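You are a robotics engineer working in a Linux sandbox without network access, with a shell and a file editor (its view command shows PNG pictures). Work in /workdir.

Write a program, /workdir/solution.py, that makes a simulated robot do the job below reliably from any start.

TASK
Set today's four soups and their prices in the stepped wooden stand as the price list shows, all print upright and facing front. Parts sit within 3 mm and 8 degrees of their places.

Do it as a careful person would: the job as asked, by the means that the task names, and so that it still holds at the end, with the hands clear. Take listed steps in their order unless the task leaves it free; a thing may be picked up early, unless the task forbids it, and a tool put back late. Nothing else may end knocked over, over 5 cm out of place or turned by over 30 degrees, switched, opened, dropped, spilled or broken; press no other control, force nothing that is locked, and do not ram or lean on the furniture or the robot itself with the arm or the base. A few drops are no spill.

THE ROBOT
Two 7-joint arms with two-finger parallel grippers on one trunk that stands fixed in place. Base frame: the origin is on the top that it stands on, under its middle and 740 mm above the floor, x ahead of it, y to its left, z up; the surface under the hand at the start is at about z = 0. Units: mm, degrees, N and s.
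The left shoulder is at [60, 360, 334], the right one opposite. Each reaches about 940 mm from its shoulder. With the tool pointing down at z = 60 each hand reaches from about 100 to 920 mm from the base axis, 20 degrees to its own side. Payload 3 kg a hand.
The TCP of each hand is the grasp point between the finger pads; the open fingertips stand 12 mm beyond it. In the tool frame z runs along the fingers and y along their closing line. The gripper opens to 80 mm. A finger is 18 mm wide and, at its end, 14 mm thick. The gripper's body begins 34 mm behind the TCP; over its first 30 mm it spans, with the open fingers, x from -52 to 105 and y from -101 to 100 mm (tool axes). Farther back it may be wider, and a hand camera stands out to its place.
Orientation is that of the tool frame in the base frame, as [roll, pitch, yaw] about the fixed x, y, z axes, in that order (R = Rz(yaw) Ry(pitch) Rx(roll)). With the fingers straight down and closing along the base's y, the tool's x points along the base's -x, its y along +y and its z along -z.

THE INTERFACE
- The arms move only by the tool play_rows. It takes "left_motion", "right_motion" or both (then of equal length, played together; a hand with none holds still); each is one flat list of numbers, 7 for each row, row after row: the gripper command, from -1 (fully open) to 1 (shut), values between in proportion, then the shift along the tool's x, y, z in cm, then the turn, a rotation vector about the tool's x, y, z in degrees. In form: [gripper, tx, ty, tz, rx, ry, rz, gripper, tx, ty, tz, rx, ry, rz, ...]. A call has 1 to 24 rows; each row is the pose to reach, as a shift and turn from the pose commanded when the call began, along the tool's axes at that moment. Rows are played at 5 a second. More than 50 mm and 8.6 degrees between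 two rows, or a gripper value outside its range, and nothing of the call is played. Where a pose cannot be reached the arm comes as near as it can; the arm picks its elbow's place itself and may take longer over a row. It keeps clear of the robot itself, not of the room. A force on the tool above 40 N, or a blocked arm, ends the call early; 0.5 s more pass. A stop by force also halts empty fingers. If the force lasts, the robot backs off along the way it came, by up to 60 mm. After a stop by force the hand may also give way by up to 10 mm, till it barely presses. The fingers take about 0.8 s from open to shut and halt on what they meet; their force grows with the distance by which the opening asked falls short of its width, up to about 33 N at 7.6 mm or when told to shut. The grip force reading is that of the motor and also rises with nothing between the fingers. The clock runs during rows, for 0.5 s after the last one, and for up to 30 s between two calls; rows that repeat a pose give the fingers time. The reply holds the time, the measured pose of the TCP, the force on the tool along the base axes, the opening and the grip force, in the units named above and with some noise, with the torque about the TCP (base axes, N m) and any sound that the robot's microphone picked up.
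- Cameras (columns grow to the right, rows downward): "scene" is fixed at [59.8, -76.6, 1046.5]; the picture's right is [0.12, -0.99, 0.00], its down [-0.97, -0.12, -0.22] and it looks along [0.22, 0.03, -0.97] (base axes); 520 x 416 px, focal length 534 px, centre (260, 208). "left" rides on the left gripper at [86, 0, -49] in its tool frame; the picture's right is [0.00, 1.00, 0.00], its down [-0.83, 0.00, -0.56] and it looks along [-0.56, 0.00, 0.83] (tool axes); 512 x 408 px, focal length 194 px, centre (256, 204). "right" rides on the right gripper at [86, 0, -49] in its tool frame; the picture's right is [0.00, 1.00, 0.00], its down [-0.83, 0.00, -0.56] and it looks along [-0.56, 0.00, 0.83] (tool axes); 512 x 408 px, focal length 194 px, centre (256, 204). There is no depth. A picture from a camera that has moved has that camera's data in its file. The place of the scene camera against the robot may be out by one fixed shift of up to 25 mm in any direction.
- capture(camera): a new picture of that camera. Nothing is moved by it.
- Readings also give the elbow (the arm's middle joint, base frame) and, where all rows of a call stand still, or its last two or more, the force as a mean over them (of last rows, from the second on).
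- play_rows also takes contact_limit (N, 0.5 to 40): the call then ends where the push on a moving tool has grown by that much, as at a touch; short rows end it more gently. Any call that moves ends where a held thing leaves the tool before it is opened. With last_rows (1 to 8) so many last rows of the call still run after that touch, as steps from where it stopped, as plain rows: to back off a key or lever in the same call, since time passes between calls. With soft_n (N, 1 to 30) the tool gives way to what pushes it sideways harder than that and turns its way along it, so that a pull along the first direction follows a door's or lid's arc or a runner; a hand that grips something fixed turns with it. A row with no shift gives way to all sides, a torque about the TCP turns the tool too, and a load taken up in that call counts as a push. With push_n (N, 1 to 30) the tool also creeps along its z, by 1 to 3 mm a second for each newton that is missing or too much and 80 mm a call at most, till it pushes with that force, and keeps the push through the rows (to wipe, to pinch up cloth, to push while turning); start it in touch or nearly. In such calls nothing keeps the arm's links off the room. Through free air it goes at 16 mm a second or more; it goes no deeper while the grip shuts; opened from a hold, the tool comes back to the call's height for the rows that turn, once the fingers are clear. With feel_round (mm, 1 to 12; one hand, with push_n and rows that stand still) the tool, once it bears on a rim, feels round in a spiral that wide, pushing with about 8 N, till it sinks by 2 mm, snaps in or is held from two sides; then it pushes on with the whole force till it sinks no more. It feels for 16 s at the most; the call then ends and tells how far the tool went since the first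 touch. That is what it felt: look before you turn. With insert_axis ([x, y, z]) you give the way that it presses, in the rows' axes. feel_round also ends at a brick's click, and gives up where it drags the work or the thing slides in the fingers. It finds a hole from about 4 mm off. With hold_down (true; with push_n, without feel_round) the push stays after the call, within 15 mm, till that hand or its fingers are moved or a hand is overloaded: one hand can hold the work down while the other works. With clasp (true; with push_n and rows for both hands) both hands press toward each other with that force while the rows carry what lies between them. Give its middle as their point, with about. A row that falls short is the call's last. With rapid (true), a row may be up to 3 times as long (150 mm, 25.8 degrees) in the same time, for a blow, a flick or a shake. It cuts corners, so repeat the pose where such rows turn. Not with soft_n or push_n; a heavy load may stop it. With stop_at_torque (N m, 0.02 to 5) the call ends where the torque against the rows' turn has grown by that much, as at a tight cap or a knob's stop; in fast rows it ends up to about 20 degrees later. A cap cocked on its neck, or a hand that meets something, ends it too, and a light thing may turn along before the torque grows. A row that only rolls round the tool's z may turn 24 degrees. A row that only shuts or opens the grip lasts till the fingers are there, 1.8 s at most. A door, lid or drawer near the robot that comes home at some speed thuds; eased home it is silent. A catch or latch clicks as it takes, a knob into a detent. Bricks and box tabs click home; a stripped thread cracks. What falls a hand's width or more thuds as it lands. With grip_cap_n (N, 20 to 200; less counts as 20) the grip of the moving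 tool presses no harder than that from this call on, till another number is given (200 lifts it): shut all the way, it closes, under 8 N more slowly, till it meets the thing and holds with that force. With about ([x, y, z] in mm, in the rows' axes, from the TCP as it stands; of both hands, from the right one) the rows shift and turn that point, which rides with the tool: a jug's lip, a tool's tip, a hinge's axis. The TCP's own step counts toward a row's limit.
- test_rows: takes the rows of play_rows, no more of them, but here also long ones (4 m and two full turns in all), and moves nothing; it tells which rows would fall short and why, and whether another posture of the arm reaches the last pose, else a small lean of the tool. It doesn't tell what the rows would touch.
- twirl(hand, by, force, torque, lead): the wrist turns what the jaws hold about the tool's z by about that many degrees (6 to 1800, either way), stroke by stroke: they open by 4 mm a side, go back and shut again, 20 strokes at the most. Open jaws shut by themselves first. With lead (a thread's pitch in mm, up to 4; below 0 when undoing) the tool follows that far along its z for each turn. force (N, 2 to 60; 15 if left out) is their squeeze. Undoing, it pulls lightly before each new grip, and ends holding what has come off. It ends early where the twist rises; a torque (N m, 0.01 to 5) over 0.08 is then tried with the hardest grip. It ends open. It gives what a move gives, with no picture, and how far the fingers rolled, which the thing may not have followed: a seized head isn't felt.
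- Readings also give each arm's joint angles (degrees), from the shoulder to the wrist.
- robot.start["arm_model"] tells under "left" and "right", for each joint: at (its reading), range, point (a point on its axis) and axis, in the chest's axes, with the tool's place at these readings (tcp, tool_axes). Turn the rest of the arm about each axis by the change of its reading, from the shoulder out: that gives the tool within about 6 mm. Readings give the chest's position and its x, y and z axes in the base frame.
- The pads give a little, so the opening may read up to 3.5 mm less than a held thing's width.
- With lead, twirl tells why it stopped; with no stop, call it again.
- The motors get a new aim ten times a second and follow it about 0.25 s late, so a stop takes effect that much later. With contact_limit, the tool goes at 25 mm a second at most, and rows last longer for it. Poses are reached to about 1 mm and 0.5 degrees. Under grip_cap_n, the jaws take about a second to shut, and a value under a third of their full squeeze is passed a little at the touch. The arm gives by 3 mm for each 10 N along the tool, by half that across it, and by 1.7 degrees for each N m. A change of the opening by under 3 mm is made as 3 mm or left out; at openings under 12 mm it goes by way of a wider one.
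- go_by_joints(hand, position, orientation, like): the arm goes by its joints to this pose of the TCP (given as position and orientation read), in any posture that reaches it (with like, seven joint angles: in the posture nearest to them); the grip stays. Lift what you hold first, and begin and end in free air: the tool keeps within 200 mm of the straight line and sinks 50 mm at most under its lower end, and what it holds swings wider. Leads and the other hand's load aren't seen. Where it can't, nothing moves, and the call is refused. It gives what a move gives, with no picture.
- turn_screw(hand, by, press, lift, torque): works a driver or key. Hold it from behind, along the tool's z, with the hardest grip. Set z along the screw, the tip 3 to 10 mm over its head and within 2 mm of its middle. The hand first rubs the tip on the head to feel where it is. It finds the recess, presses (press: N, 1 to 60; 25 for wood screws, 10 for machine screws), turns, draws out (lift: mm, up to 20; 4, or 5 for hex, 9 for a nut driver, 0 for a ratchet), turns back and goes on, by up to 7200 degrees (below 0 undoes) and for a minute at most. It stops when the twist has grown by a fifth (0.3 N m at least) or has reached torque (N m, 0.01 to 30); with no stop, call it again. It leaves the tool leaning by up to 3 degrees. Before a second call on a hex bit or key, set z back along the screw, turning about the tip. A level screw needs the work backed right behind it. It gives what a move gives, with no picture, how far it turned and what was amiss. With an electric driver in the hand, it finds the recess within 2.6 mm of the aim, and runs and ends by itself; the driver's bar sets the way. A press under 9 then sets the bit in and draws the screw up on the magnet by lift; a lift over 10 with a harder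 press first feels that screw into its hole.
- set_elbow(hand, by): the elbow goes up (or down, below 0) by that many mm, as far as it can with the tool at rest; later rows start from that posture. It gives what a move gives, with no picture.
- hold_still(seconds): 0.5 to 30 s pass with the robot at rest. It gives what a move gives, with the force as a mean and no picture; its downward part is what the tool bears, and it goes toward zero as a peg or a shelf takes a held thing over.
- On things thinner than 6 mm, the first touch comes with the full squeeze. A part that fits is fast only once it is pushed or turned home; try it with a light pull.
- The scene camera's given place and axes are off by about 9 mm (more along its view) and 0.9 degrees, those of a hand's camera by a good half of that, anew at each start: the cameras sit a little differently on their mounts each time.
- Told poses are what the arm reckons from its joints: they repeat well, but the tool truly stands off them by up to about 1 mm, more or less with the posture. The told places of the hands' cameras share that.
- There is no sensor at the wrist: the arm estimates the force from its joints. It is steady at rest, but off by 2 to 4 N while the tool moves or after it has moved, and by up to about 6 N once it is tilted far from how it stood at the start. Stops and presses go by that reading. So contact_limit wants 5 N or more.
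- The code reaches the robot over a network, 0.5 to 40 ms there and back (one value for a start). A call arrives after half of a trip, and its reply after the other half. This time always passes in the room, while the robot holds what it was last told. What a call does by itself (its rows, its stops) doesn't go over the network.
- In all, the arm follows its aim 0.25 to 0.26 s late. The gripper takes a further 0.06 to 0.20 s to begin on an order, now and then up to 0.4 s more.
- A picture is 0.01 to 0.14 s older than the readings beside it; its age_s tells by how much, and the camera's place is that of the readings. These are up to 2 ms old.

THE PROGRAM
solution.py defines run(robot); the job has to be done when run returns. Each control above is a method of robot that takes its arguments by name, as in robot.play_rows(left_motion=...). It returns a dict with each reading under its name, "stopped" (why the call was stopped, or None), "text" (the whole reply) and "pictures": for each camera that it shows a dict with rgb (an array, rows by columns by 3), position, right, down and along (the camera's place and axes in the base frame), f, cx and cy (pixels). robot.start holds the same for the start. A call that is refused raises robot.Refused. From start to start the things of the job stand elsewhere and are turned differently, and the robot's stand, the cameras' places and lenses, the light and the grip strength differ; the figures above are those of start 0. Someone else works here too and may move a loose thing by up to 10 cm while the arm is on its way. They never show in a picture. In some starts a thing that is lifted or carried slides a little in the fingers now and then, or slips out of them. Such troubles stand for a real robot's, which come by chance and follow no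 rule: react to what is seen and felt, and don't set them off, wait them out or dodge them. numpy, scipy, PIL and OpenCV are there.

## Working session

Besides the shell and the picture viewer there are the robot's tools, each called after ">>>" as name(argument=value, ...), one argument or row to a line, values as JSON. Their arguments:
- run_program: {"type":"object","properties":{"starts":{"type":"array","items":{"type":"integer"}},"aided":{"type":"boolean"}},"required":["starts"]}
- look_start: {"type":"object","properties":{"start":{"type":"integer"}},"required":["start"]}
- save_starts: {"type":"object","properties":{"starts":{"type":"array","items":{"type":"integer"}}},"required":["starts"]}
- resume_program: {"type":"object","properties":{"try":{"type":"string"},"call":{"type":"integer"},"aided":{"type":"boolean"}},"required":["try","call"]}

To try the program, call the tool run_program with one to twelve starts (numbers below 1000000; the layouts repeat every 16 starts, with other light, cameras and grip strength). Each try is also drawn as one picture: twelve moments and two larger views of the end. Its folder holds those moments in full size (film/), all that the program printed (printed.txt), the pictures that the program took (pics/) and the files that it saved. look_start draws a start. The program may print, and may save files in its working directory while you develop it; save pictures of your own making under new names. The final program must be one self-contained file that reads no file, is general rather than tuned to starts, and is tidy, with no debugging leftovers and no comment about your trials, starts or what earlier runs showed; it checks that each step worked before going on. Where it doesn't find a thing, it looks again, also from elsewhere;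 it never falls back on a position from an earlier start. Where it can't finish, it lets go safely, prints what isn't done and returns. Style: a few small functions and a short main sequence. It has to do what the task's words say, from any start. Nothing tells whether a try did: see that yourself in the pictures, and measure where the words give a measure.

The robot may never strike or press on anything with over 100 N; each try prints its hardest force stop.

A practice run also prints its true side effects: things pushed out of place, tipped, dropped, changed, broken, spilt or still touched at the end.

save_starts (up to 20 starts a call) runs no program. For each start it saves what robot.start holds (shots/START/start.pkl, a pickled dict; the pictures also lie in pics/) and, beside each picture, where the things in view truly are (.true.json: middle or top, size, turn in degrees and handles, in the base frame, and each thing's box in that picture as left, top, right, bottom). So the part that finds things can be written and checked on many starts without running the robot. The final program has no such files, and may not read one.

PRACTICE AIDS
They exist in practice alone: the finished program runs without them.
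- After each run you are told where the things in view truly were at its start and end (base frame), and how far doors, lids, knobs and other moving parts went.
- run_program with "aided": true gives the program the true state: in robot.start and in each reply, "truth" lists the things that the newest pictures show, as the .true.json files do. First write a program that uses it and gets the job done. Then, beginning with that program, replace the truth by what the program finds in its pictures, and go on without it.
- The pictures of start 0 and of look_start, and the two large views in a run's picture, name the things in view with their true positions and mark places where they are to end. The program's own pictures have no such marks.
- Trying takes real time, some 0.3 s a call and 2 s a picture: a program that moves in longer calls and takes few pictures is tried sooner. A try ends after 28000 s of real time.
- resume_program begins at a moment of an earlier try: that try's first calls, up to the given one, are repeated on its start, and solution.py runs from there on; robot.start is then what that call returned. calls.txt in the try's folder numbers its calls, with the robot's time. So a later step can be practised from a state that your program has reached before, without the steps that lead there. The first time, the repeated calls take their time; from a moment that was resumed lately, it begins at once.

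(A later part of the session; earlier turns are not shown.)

```bash
cd /workdir; cat src/e_parts.py src/f_world.py
```

```text
# ------------------------------------------------------------------ the bars and blocks

FRONT, BACK, TOP, BOTTOM = range(4)
FACE_TURNS = np.array([turn(0, 90), turn(2, 180) @ turn(0, 90), turn(0, 0), turn(0, 180),
                       turn(2, 90) @ turn(0, 90), turn(2, -90) @ turn(0, 90)])
TELLING, LEGIBLE = 0.45, 0.9  # pixels a millimetre that tell print from none, and one print from another
UPRIGHT, FLAT, ON_END = turn(0, 0), turn(0, -90), turn(1, 90)


class Part:
    """A name bar or a number block."""

    def __init__(self, half, where):
        self.half, self.pose, self.bar = half, where, half[0] > 30
        self.sizes = np.abs(half @ FACE_TURNS[:, :3, :3]).round(3)
        self.faces = np.array([face @ shift(z=size[2]) for face, size in zip(FACE_TURNS, self.sizes)])
        self.edges = [outline(rectangles(face, size[:2])[[0, 1, 2, 3, 0]], 4) for face, size in zip(self.faces, self.sizes)]
        self.print, self.sharp = None, np.zeros(4)
        self.home, self.handled, self.stray, self.warnings = where, False, False, 4

    @property
    def box(self):
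        return self.pose, self.half

    @property
    def upright(self):
        return bool(self.pose[2, 2] > 0.99)

    def label(self, face):
        """The pose and half sizes of the field on a face that may bear print."""
        blank = 3.5 if face in (FRONT, BACK) and self.sharp[BOTTOM] else 0
        return self.pose @ self.faces[face] @ shift(y=blank), self.sizes[face, :2] - (8 if self.bar else 2.5, 2 + blank)

    def model(self, screens):
        """The part's edges for fit(): its outline, and the rim of the face that the light falls on."""
        def model(view, where):
            eye, lit, found = apply(inverse(where), view.camera[:3, 3]), (FACE_TURNS[:, :3, 2] @ where[2, :3]).argmax(), []
            for face, edges in enumerate(self.edges):
                if apply(inverse(self.faces[face]), eye)[2] > 0:
                    outward = np.cross(edges[:, 1], FACE_TURNS[face, :3, 2])
                    crease = ((eye - edges[:, 0]) * outward).sum(1) > 0
                    bright = (crease | self.bar) & (face == lit)
                    seen = view.sees(apply(where, edges[:, 0]), screens)
                    found += [(edges[seen & bright], edges[seen & ~bright & ~crease])]
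            if not found:
                return []
            rim, outer = map(np.concatenate, zip(*found))
            return [(view.grey, rim, 0.03), (-np.abs(view.green), outer, 0.1) if self.bar else (-view.grey, outer, 0.06)]
        return model

    def has_its_colour(self, views, screens):
        """Whether these views show black where a block should be, or cream where a bar should be."""
        points, colours = apply(self.pose, grid(*[(-0.6, 0, 0.6)] * 3) * self.half), []
        for view in views:
            pixels = view.project(points[view.sees(points, screens)])
            colours += zip(view.sample(view.green, pixels), view.sample(view.shade, pixels))
        (least_green, least_shade), (green, shade) = np.percentile(colours or [(1, 1)], [15, 50], axis=0)
        return least_green > -0.8 and green < 0.65 and (shade > 0.55 if self.bar else least_shade < 0.6)

    def settle(self, views, screens, reaches=(5, 3, 2)):
        """Fit the pose of a part that rests on the table; gives the share of its edges that agree."""
        level = np.abs(self.pose[2, :3])
        self.pose, share = fit(self.pose, np.r_[6 * (1 - level), 15 * level], views, self.model(screens), reaches)
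        return share

    def is_there(self, views, screens):
        views, probe = clearest(views, self.pose[:3, 3], screens), copy.copy(self)
        return probe.settle(views, screens) > 0.5 and coincide(self.pose, probe.pose) and self.has_its_colour(views, screens)

    def refit(self, views, screens):
        """Fit the pose anew in the clearest views; until the part is read, it may also turn out to lie otherwise."""
        if self.settle(clearest(views, self.pose[:3, 3], screens), screens) < 0.85 and self.sharp[FRONT] < LEGIBLE:
            level = self.pose[:3, 0 if abs(self.pose[2, 0]) < 0.5 else 2]
            other, _ = best_part(shift(*self.pose[:2, 3]) @ turn(2, np.degrees(np.arctan2(level[1], level[0]))), self.half, views, screens)
            if not coincide(self.pose, other.pose):
                self.pose, self.sharp, self.print = other.pose, other.sharp, None

    def study(self, views, screens):
        """Turn the part's frame so that its front and top are the printed faces, and keep the print of its front."""
        def best_look(face):
            sharp = [view.sharpness(rectangles(*self.label(face))[None], screens)[0] for view in views]
            return max(sharp), views[np.argmax(sharp)]

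        for pair, flip in (((TOP, BOTTOM), turn(1, 180)), ((FRONT, BACK), turn(2, 180))):
            (sharp, view), face = max(((best_look(face), face) for face in pair), key=lambda look: look[0][0])
            if sharp > max(TELLING, self.sharp[pair[1]]):
                self.sharp[pair[1]] = sharp
                if (np.percentile(ink(view.patch(*self.label(face))), 93) > (0.14 if self.bar else 0.3)) != (face == pair[0]):
                    self.pose, self.sharp[FRONT] = self.pose @ flip, 0
        sharp, view = best_look(FRONT)
        if self.upright and self.sharp[BACK] and sharp > max(TELLING, self.sharp[FRONT]):
            self.sharp[FRONT], self.print = sharp, glyph(ink(view.patch(*self.label(FRONT))))

    def unread(self):
        """The faces that still have to be looked at, each with how finely it was seen."""
        faces = ([FRONT] if self.sharp[BACK] else [FRONT, BACK]) * self.upright + ([] if self.sharp[BOTTOM] else [TOP, BOTTOM])
        return [(rectangles(*self.label(face)), self.sharp[face]) for face in faces if self.sharp[face] < LEGIBLE]


def resting(spot, half, attitude):
    """The pose of a part that rests in this attitude on a level spot."""
    return spot @ shift(z=np.abs(attitude[2, :3]) @ half) @ attitude


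def coincide(a, b):
    way = inverse(a) @ b
    return norm(way[:3, 3]) < 6 and np.abs(np.diag(way)).min() > 0.94


def clearest(views, point, screens, count=4):
    """The nearest views that show a point."""
    showing = [view for view in views if view.sees(point[None], screens)[0]]
    return sorted(showing, key=lambda view: norm(view.camera[:3, 3] - point))[:count]


def best_part(spot, half, views, screens):
    """The part on a spot that fits the views best, with the share of its edges that agree."""
    views, fits = clearest(views, spot[:3, 3] + [0, 0, 16], screens), []
    for attitude, yaw in itertools.product((UPRIGHT, FLAT, ON_END), (0, 45, 90, 135)):
        if half is BLOCK or yaw == 0:
            part = Part(half, resting(spot @ turn(2, yaw), half, attitude))
            fits.append((part, part.settle(views, screens)))
    return max(fits, key=lambda pair: pair[1])


def bare_chart(views, heights):
    """How surely each cell is bare, because some view saw the table through it at one of these heights."""
    return np.clip(2 * np.max([view.chart(view.table, z) for view in views for z in heights], 0) - 0.8, 0, 1)


def find_parts(views, screens):
    """The parts that explain the small things on the table, other than these screens."""
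    parts, disc = [], cv2.getStructuringElement(cv2.MORPH_ELLIPSE, (27, 27))
    for half, heights, footprint in ((BAR, (3, 18, 33), (63, 9)), (BAR, (3, 13), (63, 19)), (BAR, (3, 60, 110), (19, 9)),
                                     (BLOCK, (3, 18, 33), (13, 9)), (BLOCK, (3, 13), (17, 11))):
        small = cv2.morphologyEx(1 - bare_chart(views, heights), cv2.MORPH_TOPHAT, disc)
        small[covered([part.box for part in parts] + screens[len(MAST_BOXES):], 6)] = 0
        for spot, _ in find_rectangles(small, footprint, 4 if half is BAR else 15, 0.45):
            others = screens + [other.box for other in parts]
            part, share = best_part(spot, half, views, others)
            if share > 0.5 and box_gaps(part.pose[None, None], half[None], stack(others)) > -4 \
                    and part.has_its_colour(clearest(views, part.pose[:3, 3], others), others):
                parts.append(part)
    return parts


# ------------------------------------------------------------------ what is known of the room

FAR = 1500.0
PROP_HEIGHT, STAND_HEIGHT = 52.0, STEP_TOPS[-1] - POCKET_DEPTH + 2 * BLOCK[2]


def slab(height):
    return box((-FAR, FAR), (-FAR, FAR), (-FAR, height))


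def walls(far, right, left):
    """The table, the walls at its far and left edges, the neighbour's things to its right and the unseen room behind."""
    return [slab(0), box((far - 15, FAR), (-FAR, FAR), (0, FAR)), box((-FAR, FAR), (left - 15, FAR), (0, FAR)),
            box((-FAR, FAR), (-FAR, right - 90), (0, 330)), box((-FAR, -330), (-FAR, FAR), (0, FAR))]


def list_box(board):
    return box((-214, 214), (0, 314), (-170, 0), board)


class World:
    """The things found so far, and the pictures since anything was last found to have moved."""

    def __init__(self):
        self.stand = self.board = self.edges = None
        self.settled = False  # whether the stand's place is known
        self.headroom = 0  # for a bar that may stick out of the stand
        self.setbacks = 0  # rounds since the last progress
        self.wanted, self.placed = {}, {}  # prints and parts by step and column
        self.parts, self.clutter = [], []  # what lies about now
        self.originals, self.props = [], []  # and what did before anything was touched
        self.views, self.failures = [], []

    def pocket(self, place):
        """The pose of a part that sits in a pocket."""
        step, column = place
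        return self.stand @ shift(POCKET_X[column], POCKET_Y[step], STEP_TOPS[step] - POCKET_DEPTH + BLOCK[2])

    def contents(self, without=None):
        """The loose and the placed parts, as boxes."""
        return [part.box for part in self.parts if part is not without] \
            + [(self.pocket(place), part.half) for place, part in self.placed.items() if part is not without]

    def screens(self, without=None):
        """The boxes that can block a view."""
        return MAST_BOXES + self.contents(without) + (stand_boxes(self.stand) + [list_box(self.board)] if self.edges else [])

    def obstacles(self, without=None):
        return walls(*self.edges) + self.screens(without) + self.clutter

    def hazards(self):
        """What a quick move stays out of: also the space into which someone may have moved things."""
        if not self.edges:
            return walls(695, -560, 545) + MAST_BOXES + [slab(250), box((400, FAR), (-FAR, FAR), (0, 290))]
        near_stand = box(*np.outer(STAND_HALF + 100, (-1, 1)), (0, STAND_HEIGHT + self.headroom), self.stand)
        return walls(*self.edges) + MAST_BOXES + [slab(PROP_HEIGHT + 8), near_stand, list_box(self.board)] + self.contents()

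    def lacks(self, bar):
        """Whether bars, or blocks, are not accounted for."""
        kinds = [part.bar for part in self.parts + list(self.placed.values())]
        return kinds.count(bar) < [part.bar for part in self.originals].count(bar) \
            or any(bar == (place[1] == 0) for place in set(self.wanted) - set(self.placed) - set(match(self)))

    def forget(self, part):
        self.parts = [other for other in self.parts if other is not part]
        self.placed = {place: other for place, other in self.placed.items() if other is not part}

    def check_stand(self, view):
        """Make sure that the stand is still in its place, if this view shows enough of it."""
        spots = np.array([self.pocket(place) @ shift(z=POCKET_DEPTH - BLOCK[2]) for place in self.wanted])
        if (view.sharpness(rectangles(spots, BLOCK[:2]), MAST_BOXES + stand_boxes(self.stand)) > 0.4).sum() > 3 \
                and fit(self.stand, [3, 3, 0, 0, 0, 1], [view], stand_model(self.contents()), [3, 2])[1] < 0.45:
            raise Trouble("the stand has been moved")

    def measure_table(self):
        bare = cv2.morphologyEx(np.uint8(bare_chart(self.views, [0]) > 0.5), cv2.MORPH_OPEN, np.ones((9, 9)))
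        pieces, _ = ndimage.label(bare)
        x, y = CELLS[(pieces > 0) & (np.bincount(pieces.ravel())[pieces] > 10000)].T
        self.edges = np.percentile(x, 99.9), *np.percentile(y, [0.05, 99.95])

    def table_cells(self):
        far, right, left = self.edges
        return covered([box((-50, far), (right, left), (0, 1))], -8)

    def unexplained(self, arms):
        """The cells of the table that are neither bare nor under something known."""
        cells = (bare_chart(self.views, (3, 13)) < 0.5) & ~covered(self.screens(), 6)
        for arm in arms:
            cells &= ~covered(arm.foot_boxes, 6) & (norm(CELLS - arm.shoulder[:2], axis=2) > FOOT_BALLS[0, 3] + 6)
        return cv2.morphologyEx(np.uint8(cells & self.table_cells()), cv2.MORPH_OPEN, np.ones((4, 4))) > 0


def tiles(cells, size):
    """For each square of a grid that holds some of these cells, the least and the greatest of them."""
    spots = CELLS[cells]
    _, tile = np.unique(spots // size, axis=0, return_inverse=True)
    return [(spots[tile == i].min(0) - 1, spots[tile == i].max(0) + 1) for i in np.unique(tile)]
```

```bash
cd /workdir; cat src/g_rig.py src/h_survey.py
```

```text
# ------------------------------------------------------------------ moving

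DOWN = np.diag([-1.0, 1, -1, 1])
FINGER_ROW = 38  # the fingertips reach up to this row below a picture's middle
TRAVEL_GAP = 12.0
TOUCH = 8.0  # N
BODY_GAP = 14.0  # the robot keeps at least this far from itself
TUCKED, ORDINARY = np.array([0, -30, 0, 120, 0, 75, 0]), np.array([150, 80, 70, 170, 70, 140, 200])


class Rig:
    """The robot with its latest readings, moved so that it keeps clear of what is known to be there."""

    def __init__(self, robot, world):
        self.robot, self.world, self.reading = robot, world, robot.start
        self.arms = [Arm(name, robot.start) for name in ("right", "left")]
        self.random = np.random.default_rng(0)

    def call(self, control, **arguments):
        try:
            self.reading = getattr(self.robot, control)(**arguments)
        except self.robot.Refused as refusal:
            raise NoWay(f"{control} was refused: {refusal}")
        stopped = self.reading["stopped"]
        for arm in self.arms:
            arm.opening = round(self.reading[arm.name + "_opening"])
            if arm.load and (arm.opening < 10 or "left the tool" in (stopped or "")):
                arm.load = None
                raise Trouble("a part slipped out of the fingers")
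        return stopped

    def other(self, arm):
        return self.arms[arm is self.arms[0]]

    def joints(self, arm):
        return np.array(self.reading[arm.name + "_joint angles"])

    def tool(self, arm):
        return told_tool(self.reading, arm.name)

    def body(self, arm, q):
        """The balls around an arm in a posture."""
        return np.r_[arm.foot_balls, np.c_[arm.balls(arm.frames(q))[0], LINK_BALLS[:, 4]]]

    def scene(self, arm, boxes, hand, other_posture=None):
        """What an arm carries and what it has to avoid; the other arm rests unless its posture is given."""
        other = self.other(arm)
        q = other.rest if other_posture is None else other_posture
        boxes = boxes + arm.foot_boxes + other.foot_boxes + [(other.tool(q) @ where, half) for where, half in other.hand()]
        balls = np.r_[MAST_BALLS, self.body(other, q) + (0, 0, 0, BODY_GAP), other.base_balls]
        return SimpleNamespace(boxes=stack(boxes), balls=balls, base=arm.base_balls.copy(), hand=stack(hand))

    def airspace(self, arm, hand, other_posture=None):
        """The scene for quick moves, which keep farther from everything."""
        scene = self.scene(arm, self.world.hazards(), hand, other_posture)
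        scene.balls[:, 3] += 15
        scene.base[:, 3] += 8
        return scene

    def hand_gaps(self, arm, tools, scene):
        """The room to spare around the hand at these tool poses."""
        return np.minimum(box_gaps(tools[:, None] @ scene.hand[0], scene.hand[1], scene.boxes).min(1), self.body_gaps(arm, tools, scene))

    def body_gaps(self, arm, tools, scene):
        """The room to spare between the hand at these tool poses and the rest of the robot."""
        balls = np.r_[scene.balls, scene.base]
        return (point_gaps(balls[:, :3], tools[:, None] @ scene.hand[0], scene.hand[1]) - balls[:, 3:]).min((1, 2))

    def link_gaps(self, arm, q, scene):
        """The room to spare around the arm's links in these postures."""
        frames = arm.frames(q)
        middles, radii = arm.balls(frames), LINK_BALLS[:, 4]

        def to_balls(mine, others, sizes):
            return (norm(middles[:, mine, None] - others, axis=-1) - radii[mine, None] - sizes).min((1, 2))

        def to_hand(mine):
            gaps = point_gaps(middles[:, mine], frames[:, -1:] @ scene.hand[0], scene.hand[1])
            return (gaps - radii[mine, None]).min((1, 2))

        return np.min([(point_gaps(middles, *scene.boxes) - radii[:, None]).min((1, 2)),
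                       to_balls(slice(None), scene.balls[:, :3], scene.balls[:, 3]) - 4,
                       to_balls(slice(11, None), scene.base[:, :3], scene.base[:, 3]) + 12,
                       to_balls(WRIST_BALLS, middles[:, None, UPPER_BALLS], radii[UPPER_BALLS]),
                       to_hand(UPPER_BALLS), to_hand(FORE_BALLS) + 10], 0)

    def gaps(self, arm, q, scene):
        return np.minimum(self.hand_gaps(arm, arm.frames(q)[:, -1], scene), self.link_gaps(arm, q, scene))

    def postures(self, arm, tool, scene, gap=TRAVEL_GAP):
        """The free postures for a tool pose, easiest first, with their costs."""
        q = arm.postures(tool)
        q = q[arm.slack(q).min(1) > 3]
        if not len(q):
            return q, np.zeros(0)
        gaps = self.link_gaps(arm, q, scene)
        costs = arm.strain(q) + np.maximum(40 - gaps, 0)
        order = [i for i in np.argsort(costs) if gaps[i] > gap]
        return q[order], costs[order]

    def route(self, arm, goal, scene, plain):
        """Postures to pass on a free way to the goal posture: a plain way if possible, else one found by chance."""
        begin = self.joints(arm)
        need = min(TRAVEL_GAP if plain else 25, self.gaps(arm, [begin, goal], scene).min() - 0.5)

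        def reach(a, b):
            """The last posture to which the straight way from a to b is free."""
            q = np.linspace(a, b, 3 + int(np.abs(b - a).max() / 3))
            for begun in range(0, len(q), 12):
                for blocked in np.flatnonzero(self.gaps(arm, q[begun:begun + 12], scene) <= need):
                    return q[max(begun + blocked - 4, 0)]
            return b

        def grow(tree, q):
            way = min(tree, key=lambda way: norm(way[-1] - q))
            tree.append(way + [reach(way[-1], q)])
            return tree[-1]

        if plain and reach(begin, goal) is goal:
            return [goal]
        trees = [[begin]], [[goal]]
        lifts = [arm.follow(q, shift(z=z) @ arm.tool(q)) for z in (70, 150) for q in (begin, goal) if plain]
        for count in range(800):
            guess = self.random.normal(begin + (goal - begin) * np.clip(self.random.uniform(-0.2, 1.2), 0, 1), 10 + count / 15)
            guess = np.clip(guess + self.random.uniform() * (TUCKED - guess) * (TUCKED != 0), -ORDINARY, ORDINARY)
            if count < len(lifts) and lifts[count] is not None:
                guess = lifts[count][-1]
            way = grow(trees[count % 2], np.clip(guess, arm.low + 4, arm.high - 4))
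            back = grow(trees[1 - count % 2], way[-1])
            if back[-1] is way[-1] and norm(way[-1] - way[0]) > 10:
                way, i = (way + back[-2::-1])[::1 - 2 * (count % 2)], 0
                while i < len(way) - 2:
                    skips = [j for j in range(i + 2, len(way) - (i == 0)) if reach(way[i], way[j]) is way[j]]
                    way[i + 1:max(skips, default=i + 1)], i = [], i + 1
                return way[1:]
        raise NoWay(f"no free way for the {arm.name} arm")

    def hop(self, arm, a, b):
        """Go by the joints from posture a to b, in legs that keep the tool near a straight line."""
        places = arm.frames(np.linspace(a, b, 9))[:, -1, :3, 3]
        bow = norm(places - np.linspace(places[0], places[-1], 9), axis=1).max()
        if bow > 140 or places[:, 2].min() < places[::8, 2].min() - 35:
            self.hop(arm, a, (a + b) / 2)
            return self.hop(arm, (a + b) / 2, b)
        tool = arm.tool(b)
        with warnings.catch_warnings(action="ignore"):
            angles = Rotation.from_matrix(tool[:3, :3]).as_euler("xyz", degrees=True)
        if stopped := self.call("go_by_joints", hand=arm.name, position=tool[:3, 3].tolist(), orientation=angles.tolist(), like=b.tolist()):
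            raise Trouble(stopped)

    def travel(self, arm, goal):
        """Bring the arm through free air into a posture, after the other one has made room."""
        other = self.other(arm)
        if np.abs(between(self.tool(arm), arm.tool(goal))).max() < 3:
            return
        if goal is not arm.rest:
            self.rest(other)
        for tries_left in range(3, -1, -1):
            way = self.route(arm, goal, self.airspace(arm, arm.hand(), self.joints(other)), plain=tries_left == 3)
            try:
                for q in way:
                    self.hop(arm, self.joints(arm), q)
                return
            except NoWay:
                if not tries_left:
                    raise

    def rest(self, arm):
        if norm(self.tool(arm)[:3, 3] - arm.tool(arm.rest)[:3, 3]) > 30:
            self.travel(arm, arm.rest)

    def raise_hands(self):
        rows = [float(value) for k in range(1, 5) for value in (-1, 2 * k, 0, -4 * k, 0, 0, 0)]
        self.call("play_rows", left_motion=rows, right_motion=rows)

    def rows(self, arm, goal, stride):
        way = between(self.tool(arm), goal)
        count = int(min(24, np.ceil(max(norm(way[:3]) / stride, norm(way[3:]) / 6, 1))))
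        return [value for part in np.linspace(0, 1, count + 1)[1:]
                for value in (arm.command, *(way[:3] * part / 10).tolist(), *(way[3:] * part).tolist())]

    def slide(self, arm, goal, stride=30.0, **limits):
        """Move the tool straight to a pose; tells why it was stopped, if it was."""
        return self.call("play_rows", **{arm.name + "_motion": self.rows(arm, goal, stride)}, **limits)

    def push_down(self, arm, shifts, **terms):
        """Press the tool down lightly while it goes through these shifts (base axes)."""
        axes = self.tool(arm)[:3, :3]
        rows = [value for step in shifts for value in (arm.command, *(step @ axes / 10).tolist(), 0, 0, 0)]
        self.call("play_rows", **{arm.name + "_motion": rows}, push_n=TOUCH, insert_axis=(-UP @ axes).tolist(), **terms)

    def can_slide(self, arm, goal):
        reply = self.robot.test_rows(**{arm.name + "_motion": self.rows(arm, goal, 30.0)})
        return "fall short" not in reply["text"]

    def grip(self, arm, opening):
        arm.command = float(1 - opening / 40)
        self.call("play_rows", **{arm.name + "_motion": [arm.command, 0, 0, 0, 0, 0, 0] * 2})

    def picture(self, arm):
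        self.call("hold_still", seconds=0.5)
        shot = self.robot.capture(camera=arm.name)["pictures"][arm.name]
        view = View(shot, arm, self.tool(arm), np.concatenate([MAST_BALLS] + [self.body(a, self.joints(a)) for a in self.arms]))
        if self.world.settled:
            self.world.check_stand(view)
        return view

    def viewpoints(self, arm, corners, worth, heading=None, whole=True):
        """Free postures from which a hand's camera sees these rectangles, whole or their middles, each with its worth."""
        stride = 1 + len(corners) // 20
        q, cameras = arm.lookouts[::stride], arm.lookout_tools[::stride] @ arm.mount @ arm.mount_error
        sharp = np.concatenate([sharpness(some, arm.focal, corners, FINGER_ROW) for some in np.array_split(cameras, 8)])
        liking = self.random.uniform(0.97, 1, len(q)) / (1 + arm.strain(q) / 1000 + np.abs(q - self.joints(arm)).sum(1) / 2000)
        for view in self.world.views:
            liking[norm(cameras[:, :3, 3] - view.camera[:3, 3], axis=1) < 40] *= 0.5
        if heading is not None:
            liking *= cameras[:, :3, 0] @ turn(2, heading)[:3, 0] > 0.75
        bounds, screens = worth(sharp) * liking, self.world.screens() + arm.foot_boxes + self.other(arm).foot_boxes
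        scene, found, points = self.airspace(arm, arm.hand()), [(0, None)], probes(corners)[:, 0 if whole else -1:].reshape(-1, 3)
        balls = np.r_[MAST_BALLS, self.body(self.other(arm), self.other(arm).rest)] + (0, 0, 0, 15)
        for batch in np.array_split(np.argsort(-bounds), len(q) // 50):
            if bounds[batch[0]] * 0.9 <= max(value for value, _ in found):
                break
            for i in batch[self.gaps(arm, q[batch], scene) > TRAVEL_GAP + 2]:
                blocked = hidden(cameras[i, :3, 3], points, screens, np.r_[balls, self.body(arm, q[i])])
                found.append((worth(sharp[i] * ~blocked.reshape(len(corners), -1).any(1)) * liking[i], q[i]))
        return found[1:]

    def look(self, corners, worth, least=0.0, arms=None, **terms):
        """Take and keep the picture of these rectangles that is worth most, if one is worth more than least."""
        for _ in range(8):
            options = [(value, arm, q) for arm in arms or self.arms for value, q in self.viewpoints(arm, corners, worth, **terms)]
            value, arm, q = max(options, key=lambda option: option[0], default=(least, None, None))
            if value <= least:
                return None
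            try:
                self.travel(arm, q)
            except NoWay:
                arm.give_up_lookouts_near(q)
                continue
            self.world.views.append(self.picture(arm))
            return self.world.views[-1]


# ------------------------------------------------------------------ looking around

def gain(have, need):
    """The worth of a view: how much nearer it brings rectangles to being seen as finely as needed."""
    before = np.minimum(np.array(have) / need, 1) ** 2
    return lambda sharp: np.maximum(np.minimum(sharp / need, 1) ** 2 - before, 0).sum(-1)


def cover(rig, corners, need, count, least, arms=None):
    """Take up to count pictures, so that these rectangles are seen as finely as needed."""
    for _ in range(count if len(corners) else 0):
        have = np.max([view.sharpness(corners, rig.world.screens()) for view in rig.world.views] + [0 * corners[:, 0, 0]], 0)
        if not rig.look(corners, gain(have, need), least, arms):
            return


def table_patches(spots, half):
    return rectangles(np.array([shift(x, y, 18) for x, y in spots]).reshape(-1, 4, 4), (half, half))


def overlook(rig):
    """Take a few pictures of the whole table with each hand."""
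    for arm in rig.arms:
        side = np.sign(arm.shoulder[1])
        cover(rig, table_patches(itertools.product(range(30, 720, 95), side * np.arange(-100, 720, 100)), 5), 0.4, 3, 2, [arm])


def calibrate(rig):
    """Fit the stand and the cameras' mounts together, in close pictures from all sides."""
    world = rig.world
    corners = rectangles(world.stand @ shift(z=50), STAND_HALF + 15)[None]
    for arm, heading in itertools.product(rig.arms, range(0, 360, 90)):
        rig.look(corners, gain([0], 1.0), 0.1, [arm], heading=heading)
    for pockets, reaches in ((False, [12, 8, 5, 3]), (True, [2, 2, 2])):
        world.stand, share = fit(world.stand, [20, 20, 0, 0, 0, 5], world.views, stand_model(pockets=pockets), reaches, rig.arms)
    if share < 0.7:
        raise Trouble("the stand was not seen clearly")


def study_list(rig):
    """Read the price list from close by."""
    world = rig.world
    for _ in range(3):
        view = rig.look(rectangles(world.board @ shift(y=135, z=5), (215, 115))[None], gain([0], 1.2))
        if view:
            board, share = fit(find_list(world.views), [20, 15, 20, 2, 5, 3], [view], list_model, [12, 8, 5, 3, 2, 2])
            if share > 0.55:
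                world.board, world.wanted = board, read_list(view, board)
                return
    raise Trouble("the price list could not be read")


def take_stock(world):
    """Keep the parts that the pictures still show where they stood, and add those that they show elsewhere."""
    world.parts = [part for part in world.parts if not part.stray and part.is_there(world.views, world.screens(part))]
    world.parts += find_parts(world.views, world.screens())
    for part in world.parts:
        part.refit(world.views, world.screens(part))
        part.study(world.views, world.screens(part))


def read_parts(rig, parts):
    """Look at the fronts of these parts until all are legible or no viewpoint shows more."""
    world = rig.world
    for _ in range(30):
        faces = [face for part in parts if part in world.parts for face in part.unread()]
        view = faces and rig.look(np.array([face[0] for face in faces]), gain([face[1] for face in faces], LEGIBLE * 1.1), 0.1)
        if not view:
            return
        for part in list(world.parts):
            screens = world.screens(part)
            if view in clearest(world.views, part.pose[:3, 3], screens):
                if not part.has_its_colour([view], screens):
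                    world.parts.remove(part)
                    continue
                part.refit(world.views, screens)
                part.study(world.views, screens)


def survey(rig):
    """Find and read the parts that rest on the table."""
    world = rig.world
    take_stock(world)
    for _ in range(3):
        known = list(world.parts)
        spots = [(low + high) / 2 for low, high in tiles(world.unexplained(rig.arms), 30)]
        cover(rig, table_patches([spot for spot in spots if spot[0] < world.edges[0] - 150], 6), 0.7, 6, 0.5)
        read_parts(rig, world.parts)
        take_stock(world)
        if world.parts == known:
            break


def find_furniture(rig):
    """Find the stand, the list and the table's edges for the first time."""
    world = rig.world
    rig.look(rectangles(shift(560) @ turn(2, -90) @ turn(0, LIST_LEAN) @ shift(y=150), (330, 150))[None], gain([0], 1.0))
    world.stand, world.board = find_stand(world.views, bare_chart(world.views, (3, 13))), find_list(world.views)
    if world.stand is None or world.board is None:
        raise Trouble("the stand or the price list was not found")
    world.measure_table()
    calibrate(rig)
    study_list(rig)
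    world.measure_table()


def find_stand_again(rig):
    world, model = rig.world, stand_model(rig.world.contents())
    rig.look(rectangles(world.stand @ shift(z=50), STAND_HALF + 60)[None], gain([0], 1.0))
    if fit(world.stand, [3, 3, 0, 0, 0, 1], world.views, model, [3, 2])[1] < 0.6:
        found = find_stand(world.views, bare_chart(world.views, (3, 13)))
        world.stand = world.stand if found is None else found
    world.stand, share = fit(world.stand, [3, 3, 0, 0, 0, 1], world.views, stand_model(world.contents()), [3, 2])
    if share < 0.6:
        raise Trouble("the stand was not seen clearly")


def get_bearings(rig):
    """Look over the whole table afresh."""
    world = rig.world
    world.settled, world.views = False, []
    if not world.wanted:
        world.edges = None
    overlook(rig)
    if world.wanted:
        find_stand_again(rig)
    else:
        find_furniture(rig)
    world.settled = True
```

```bash
cd /workdir; cat src/h_trays.py src/i_plan.py
```

```text
# ------------------------------------------------------------------ parts that have fallen

class Clue:
    """What a picture tells of a part that is not yet known, given the things that are."""

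    def __init__(self, view, things, solids):
        ground = np.clip(np.maximum(2 * view.table - 0.8, -1.25 * view.green - 0.75), 0, 1)
        colourless = np.float32(np.clip(2 - 2 * np.abs(view.green), 0, 1) * (1 - ground))
        self.view, self.depths = view, view.depths(solids)
        self.usable = ~view.doubtful() & np.isinf(view.depths([(where, half + 1.5) for where, half in things]))
        self.foreign = self.usable * cv2.morphologyEx(colourless, cv2.MORPH_OPEN, np.ones((3, 3)))
        self.ground = self.usable * ground

    def cover(self, image, poses, points, normals):
        """The sum of an image over what the picture would show of a surface in these poses."""
        view, local = self.view, inverse(self.view.camera) @ poses
        spots = apply(local, points)
        facing = np.maximum(-(unit(local[:, None, :3, 3]) @ local[:, :3, :3] @ normals.T)[:, 0], 0)
        columns, rows = np.int32(np.clip(view.centre + 0.5 + view.focal * spots[..., :2] / spots[..., 2:], 0, view.size - 1)).T
        return (facing * image[rows, columns].T * (spots[..., 2] < self.depths[rows, columns].T + 2)).sum(1)


def skin(half):
    """Points spread over a box, and their normals, which are so long that its outline covers about 1."""
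    part, points, normals = Part(half, None), [], []
    for face, size in zip(part.faces, part.sizes):
        counts = np.ceil(size[:2] / (3.2 if part.bar else 2.2))
        points.append(apply(face, grid(*[((2 * np.arange(n) + 1) / n - 1) * s for n, s in zip(counts, size)], [0])))
        normals += [face[:3, 2] * size[0] * size[1] / len(points[-1])] * len(points[-1])
    return np.concatenate(points), np.array(normals) * 4 / norm(normals, axis=1).sum()


def suspects(world, clues, bar):
    """Yields the points at which most pictures show something new that is as bright as a bar, or as dark as a block."""
    heights, votes = np.arange(8, 140, 8), []
    tones = [clue.foreign * (clue.view.shade > 0.55 if bar else cv2.erode(clue.view.shade, np.ones((7, 7))) < 0.6) for clue in clues]
    for z in heights:
        share = sum(clue.view.chart(tone, z) for clue, tone in zip(clues, tones)) / (sum(clue.view.chart(clue.usable, z) for clue in clues) + 1)
        votes.append(blur(share, 2.5) * world.table_cells())
    votes = np.array(votes)
    while votes.max() > 0.25:
        layer, row, column = np.unravel_index(votes.argmax(), votes.shape)
        yield np.r_[CELLS[row, column], heights[layer]]
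        votes[:, norm(CELLS - CELLS[row, column], axis=2) < (70 if bar else 30)] = 0


def fit_stray(half, spot, clues, solids, random):
    """The pose near a spot in which a part best fills the new outlines in the pictures, resting on the solids."""
    surface, images, (places, sizes) = skin(half), [clue.foreign - clue.ground for clue in clues], stack(solids)
    near = point_gaps(spot[None], places, sizes)[0] < 2 * norm(half) + 10

    def merit(poses):
        gaps = box_gaps(poses[:, None], half[None], (places[near], sizes[near]), 0.0)[:, 0]
        return np.mean([clue.cover(image, poses, *surface) for clue, image in zip(clues, images)], 0) \
            + 0.04 * np.minimum(gaps + 0.7, 0) - 0.002 * poses[:, 2, 3]

    poses = shift(*spot) @ twist(random.normal(0, (5, 5, 9, 150, 150, 150), (1500, 6))) \
        @ twist(np.outer(random.uniform(-0.8, 0.8, 1500), (half[0], 0, 0, 0, 0, 0)))
    return climb(poses, merit, np.r_[2 + half / 6, 18, [min(18, 450 / half[0])] * 2], np.geomspace(150, 8, 25).astype(int), random)[0]


def gather_clues(rig, views, without=None):
    """The clues in these views, and the solids that a fallen part may rest on."""
    world = rig.world
    things = world.contents(without) + [list_box(world.board)] + rig.arms[0].foot_boxes + rig.arms[1].foot_boxes
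    solids = things + stand_solids(world.stand) + MAST_BOXES + [slab(0)]
    return [Clue(view, things + world.props + walls(*world.edges)[1:], solids) for view in views], solids


def examine(rig, spot, half):
    """Look at a spot from all sides; gives the part that lies there, if there is one."""
    world, views = rig.world, []
    for lean, heading in ((0, 0), (50, 0), (50, 90), (50, 180), (50, 270)):
        face = pose(spot + 8 * UP, (world.stand @ turn(2, heading) @ turn(0, lean))[:3, :3])
        views += filter(None, [rig.look(rectangles(face, (half[0] + 15,) * 2)[None], gain([0], 1.6), 0.02, whole=False)])
    if len(views) < 3:
        return None
    clues, solids = gather_clues(rig, views)
    part = Part(half, fit_stray(half, spot, clues, solids, rig.random))
    filled, empty, around = (np.mean([clue.cover(getattr(clue, image), part.pose[None], *skin(half + margin)) for clue in clues])
                             for image, margin in (("foreign", 0), ("ground", 0), ("foreign", 10)))
    note("stray", part.bar, spot, part.pose[:3, 3], part.pose[2, :3], filled, empty, around, part.has_its_colour(views, world.screens()))
    if filled > max(0.15, 3 * empty, 1.25 * around) and part.has_its_colour(views, world.screens()):
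        part.stray = True
        return part


def find_strays(rig):
    """Search for the parts that are not accounted for: they may lie on the stand, or lean on something."""
    world = rig.world
    for half in (BAR, BLOCK):
        for _ in range(4):
            if not world.lacks(half is BAR):
                break
            spots = first(suspects(world, gather_clues(rig, world.views)[0], half is BAR), 3)
            stray = first(filter(None, (examine(rig, spot, half) for spot in spots)))
            if not stray:
                break
            world.parts.append(stray)


def inspect_stand(rig):
    """Look into the stand, and strike off the parts that are no longer in their pockets."""
    world = rig.world
    views = [rig.look(rectangles(world.stand @ shift(x, z=50), (90, 115))[None], gain([0], 1.2), heading=heading)
             for x, heading in ((-70, 0), (70, 90), (-70, 180), (70, 270))]
    for place, part in list(world.placed.items()):
        clues, _ = gather_clues(rig, filter(None, views), part)
        filled, empty = (sum(clue.cover(getattr(clue, image), world.pocket(place)[None], *skin(part.half)) for clue in clues)
                         for image in ("foreign", "ground"))
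        note("inspect", place, filled[0], empty[0])
        if empty > filled + 0.1:
            world.forget(part)


# ------------------------------------------------------------------ choosing how to move a part

LEAST_GAP = 2.5
CARRY_HEIGHT = STAND_HEIGHT + TRAVEL_GAP + 4  # of a part's underside
PALM = stack(hand_boxes(0)[FINGERS:])
PAD = grid((-6, 0, 6), [0], (-8, -3, 2, 7, 10.5))  # points between the pads
TILTS = 0, 12, -12, 24, -24, 35, -35, 48, -48, 58, -58


def hold(part, cost, tool, where, width, span, attitude):
    """A grasp: the fingers pass the part at an opening of span, and hold it at width or more in the pose where."""
    return SimpleNamespace(part=part, cost=cost, tool=tool, in_hand=inverse(tool) @ where, width=width, span=span,
                           attitude=pose((0, 0, 0), attitude[:3, :3]))


def grasps(part, where):
    """Yields the ways to hold a part squarely that rests in this pose, easiest first."""
    up = np.abs(where[2, :3]).argmax()
    offsets = (0,) if up == part.half.argmax() else (0, 25, -25, 42, -42, 55, -55) if part.bar else (0, 7, -7)
    options = itertools.product([axis for axis in range(3) if axis != up and part.half[axis] < 30], (0, 180), TILTS, (8, 1), offsets)
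    for cost, across, flip, tilt, depth, offset in sorted(
            (40 * (across != 1) + 2 * abs(tilt) + 8 * (8 - depth) + 2 * abs(offset), across, flip, tilt, depth, offset)
            for across, flip, tilt, depth, offset in options):
        side, width = unit(where[:3, across] * (1, 1, 0)), 2 * part.half[across]
        level = pose(where[:3, 3], np.c_[np.cross(side, -UP), side, -UP]) @ turn(2, flip)
        tips = np.abs(turn(1, tilt)[2, :3]) @ (9, 0, TIP) + LEAST_GAP + 0.2
        tool = level @ shift(offset, 0, -max(part.half[up] - depth, tips - part.half[up])) @ turn(1, tilt)
        grasp = hold(part, cost, tool, where, width, width, where)
        if abs(tilt) < 20 or box_gaps(grasp.in_hand[None, None], part.half[None], PALM) > LEAST_GAP:
            yield grasp


def rough_grasps(site):
    """Yields grasps that may close askew and let a part turn between the pads; they get it out of a tight place or a slant."""
    part, where, random = site.part, site.where, site.rig.random

    def rate(tools):
        """These tool poses centred on the part, with the span, slant and cost of each, and whether it is sound."""
        local = inverse(where) @ tools
        aside = (local[:, :3, 3] * local[:, :3, 1] * (not part.bar, 1, 1)).sum(1)
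        local[:, :3, 3] -= aside[:, None] * local[:, :3, 1]
        tools, closing = where @ local, np.abs(local[:, :3, 1])
        tilts, rolls = np.degrees(np.arctan2(np.abs(tools[:, 2, :2]), -tools[:, 2, 2:3])).T
        slants = np.degrees(np.arccos(np.minimum(closing[:, int(part.bar):].max(1), 1)))
        along = closing[:, 0] * part.bar
        spans = (2 * closing @ part.half - along * (2 * part.half[0] - 22)) / np.sqrt(np.maximum(1 - along ** 2, 0.1)) + 0.2 * rolls
        pads = np.clip(0.5 + (part.half - np.abs(apply(local, PAD))).min(2) / 4, 0, 1).sum(1)
        gaps = np.minimum(site.room(tools, spans + 7), box_gaps(tools[:, None] @ PALM[0], PALM[1], stack([part.box]), 9.0).min(1))
        flaws = np.maximum([LEAST_GAP + 0.6 - gaps, 4.5 - pads, spans - 64, rolls - 30, tilts - 62, 50 * (along - 0.7)], 0).sum(0)
        costs = 2 * tilts + 6 * rolls + 3 * slants + 20 * np.maximum(10 - pads, 0) + np.abs(local[:, 0, 3]) + spans + 15 * np.maximum(7 - gaps, 0)
        return tools, spans, slants, costs + 200 * flaws, flaws < 0.4

    tools = pose(where[:3, 3], DOWN[:3, :3]) @ turn(2, random.uniform(0, 360, 4000)) @ twist(random.normal(0, (4, 0, 4, 12, 25, 0), (4000, 6)))
    tools[:, :3, 3] += np.outer(random.uniform(-0.85, 0.85, 4000), part.half[0] * where[:3, 0]) + 12 * UP
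    tools = climb(tools, lambda some: -rate(some)[3], (3, 0, 3, 5, 7, 8), np.geomspace(200, 90, 22).astype(int), random)
    for tool, span, slant, cost, sound in zip(*rate(tools)):
        if sound:
            held = aligned(where, tool[:3, 1], tool[:3, 3]) if part.bar or slant < 25 else where
            grasp = hold(part, cost, tool, held, 2 * part.half.min(), span, aligned(held, UP, UP))
            yield grasp if clears_table(grasp) else hold(part, cost, tool, held, grasp.width, span, held)


def clears_table(grasp):
    """Whether the hand stays off the table when it sets the part down in the grasp's attitude."""
    poses, halves = stack(hand_boxes(grasp.width))
    return underside(resting(shift(), grasp.part.half, grasp.attitude) @ inverse(grasp.in_hand) @ poses, halves).min() > LEAST_GAP


def ways_up(tool, height):
    """Lines of tool poses that raise a part from this height for carrying: straight up, or out from under something."""
    top = max(CARRY_HEIGHT - height, 45)
    yield [tool, shift(z=top) @ tool]
    for x, y in 50 * turn(2, np.arange(0, 360, 45))[:, :2, 0]:
        yield [shift(*step) @ tool for step in ((0, 0, 0), (0, 0, 27), (x, y, 36), (x, y, top))]


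class Site:
    """The surroundings of a pose in which a part is taken or left."""

    def __init__(self, rig, part, where):
        self.rig, self.part, self.where = rig, part, where
        self.obstacles = rig.world.obstacles(part)
        poses, halves = stack(self.obstacles + rig.arms[0].foot_boxes + rig.arms[1].foot_boxes)
        near = point_gaps(where[None, :3, 3], poses, halves)[0] < 230
        self.near, self.bases = (poses[near], halves[near]), np.concatenate([arm.base_balls for arm in rig.arms])

    def room(self, tools, openings):
        """The room to spare around the hand at these tool poses and openings."""
        poses, halves = stack(hand_boxes(0))
        poses, balls = np.tile(poses, (len(tools), 1, 1, 1)), np.r_[self.bases, MAST_BALLS[:10]]
        poses[:, :FINGERS, 1, 3] += np.outer(openings, (-0.5, 0.5, -0.5, 0.5))
        poses = tools[:, None] @ poses
        return np.minimum(box_gaps(poses, halves, self.near, 9.0), (point_gaps(balls[:, :3], poses, halves) - balls[:, 3:]).min(1)).min(1)

    def admits(self, grasp):
        return self.room(grasp.tool[None], [grasp.span + 7])[0] > LEAST_GAP

    def lets_turn(self, held):
        """Whether the part has room to swing into the pose that the closing fingers give it."""
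        poses = shift(z=5) @ self.where @ twist(np.outer((0, 0.3, 0.65, 1), between(self.where, held)))
        halves = np.tile(self.part.half, (len(poses), 1))
        gaps = np.array([box_gaps(poses[None], halves, self.near)[0], point_gaps(self.bases[:, :3], poses, halves).min(0) - BASE_RADIUS - 9])
        return (gaps > np.minimum(gaps[:, :1] - 1.5, 1.5)).all()

    def approach(self, arm, tool, in_hand, openings):
        """How an arm gets down to this tool pose, and up again with the part; None if it can't."""
        rig, load = self.rig, [(in_hand, self.part.half)]
        gaps = self.room(np.array([tool] * len(openings)), openings)
        opening, gap = first((round(opening, 1), gap) for opening, gap in zip(openings, gaps) if gap > LEAST_GAP) or (None, None)
        if not opening or not self.lets_turn(tool @ in_hand) \
                or any(arm is other and norm(between(tool, failed)) < 10 for other, failed in rig.world.failures):
            return None
        empty = rig.scene(arm, self.obstacles, hand_boxes(opening))
        postures, costs = rig.postures(arm, tool, empty, 8)
        if not len(postures) or rig.hand_gaps(arm, tool[None], empty)[0] <= LEAST_GAP:
            return None
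        alone, high = rig.scene(arm, self.obstacles, load), rig.airspace(arm, hand_boxes(opening) + load)
        for way in ways_up(tool, underside(tool @ in_hand, self.part.half)):
            tools = np.concatenate([np.linspace(a, b, 8) for a, b in zip(way, way[1:])])
            tools = np.r_[[shift(z=13) @ tool], tools[tools[:, 2, 3] > tool[2, 3] + 13]]
            if rig.hand_gaps(arm, tools[-1:], high)[0] <= TRAVEL_GAP or rig.hand_gaps(arm, tools, empty).min() <= LEAST_GAP:
                continue
            gaps = rig.hand_gaps(arm, tools, alone)
            for q, cost in list(zip(postures, costs))[:9:4] if gaps.min() > np.clip(gaps[0] - 1.5, -3.5, LEAST_GAP) else ():
                path = arm.follow(q, *way[1:])
                if path is not None and rig.link_gaps(arm, path, empty).min() > 8 and rig.gaps(arm, path[-1:], high)[0] > TRAVEL_GAP:
                    cost += arm.strain(path[-1]) / 3 + 12 * max(8 - gap, 0) + 4 * (openings[0] - opening) + 20 * (len(way) - 2)
                    cost += 15 * max(12 - rig.body_gaps(arm, tool[None], empty)[0], 0)
                    return SimpleNamespace(where=self.where, way=way, posture=path[-1], opening=opening, cost=cost)

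    def pick(self, arm, grasp):
        return self.approach(arm, grasp.tool, grasp.in_hand, grasp.span + np.array([16, 11, 7]))

    def put(self, arm, grasp):
        return self.approach(arm, self.where @ inverse(grasp.in_hand), grasp.in_hand, [grasp.span + 8])

    def moves(self, step, holds):
        """Yields the arms and grasps, out of these holds, with which a step (pick or put) can be done here."""
        for grasp in holds:
            if self.admits(grasp):
                for arm in self.rig.arms:
                    if approach := step(self, arm, grasp):
                        yield SimpleNamespace(arm=arm, grasp=grasp, pick=approach, cost=grasp.cost + approach.cost)


def plan_move(rig, part, end):
    """The easiest way to carry a part to a pose in one plain grasp; None if there is none."""
    source, target, best = Site(rig, part, part.pose), Site(rig, part, end), None
    for grasp, arm in itertools.product(grasps(part, part.pose), rig.arms):
        if best and grasp.cost + 60 > best.cost:
            break
        if source.admits(grasp):
            put = target.put(arm, grasp)
            pick = put and source.pick(arm, grasp)
            if pick and not (best and best.cost < grasp.cost + pick.cost + put.cost):
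                best = SimpleNamespace(arm=arm, grasp=grasp, pick=pick, put=put, cost=grasp.cost + pick.cost + put.cost)
    return best


def free_spots(rig, part):
    """Spots on the table with room around them, roomiest and nearest to the part first."""
    spots = grid(range(180, 560, 35), range(-560, 480, 35), [20])
    bases = [box((-160, BASE_RADIUS), (-104, 104), (0, 250), shift(*arm.shoulder[:2])) for arm in rig.arms]
    poses, halves = stack(rig.world.obstacles(part)[1:] + bases)
    tall = 2 * poses[:, 2, 3] - underside(poses, halves) > PROP_HEIGHT + 3
    room = (point_gaps(spots, poses, halves) - np.where(tall, 70, 25)).min(1) - part.half[0]
    costs = norm(spots - part.pose[:3, 3], axis=1) - 8 * np.minimum(room, 50)
    return [shift(*spots[i, :2]) for i in np.argsort(costs) if room[i] > -20 * part.bar]


def turns_needed(part, where):
    """How many quarter turns about the fingers' closing line it takes to bring a part upright."""
    up = where[2, :3]
    return (1, 2 if part.bar else 1, 0 if up[2] > 0 else 2)[np.abs(up).argmax()]


def ways_to_right(part):
    """Yields grasps, each with an attitude nearer to upright in which it can leave the part on the table."""
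    for lean, grasp, sense in itertools.product((4, 13), grasps(part, part.pose), (1, -1)):
        tipped = copy.copy(grasp)
        tipped.attitude = grasp.attitude @ turn(np.abs(grasp.in_hand[1, :3]).argmax(), sense * (90 - lean * (not part.bar)))
        if turns_needed(part, tipped.attitude) < turns_needed(part, part.pose) and clears_table(tipped):
            yield tipped


def plan_relay(site, holds, spots, suits):
    """A way to take a part from its site with one of these holds, to one of these spots that suits; None if there is none."""
    rig, part = site.rig, site.part
    moves = sorted(first(site.moves(Site.pick, holds), 8), key=lambda move: move.cost)
    for spot in spots[:40] if moves else ():
        options = []
        for yaw, move in itertools.product(range(0, 360, 60), moves):
            target = Site(rig, part, resting(spot @ turn(2, yaw), part.half, move.grasp.attitude))
            if put := target.put(move.arm, move.grasp):
                options.append((move.cost + put.cost, target, put, move))
        for _, target, put, move in sorted(options, key=lambda option: option[0]):
            if suits(target):
                move.put = put
                return move
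```

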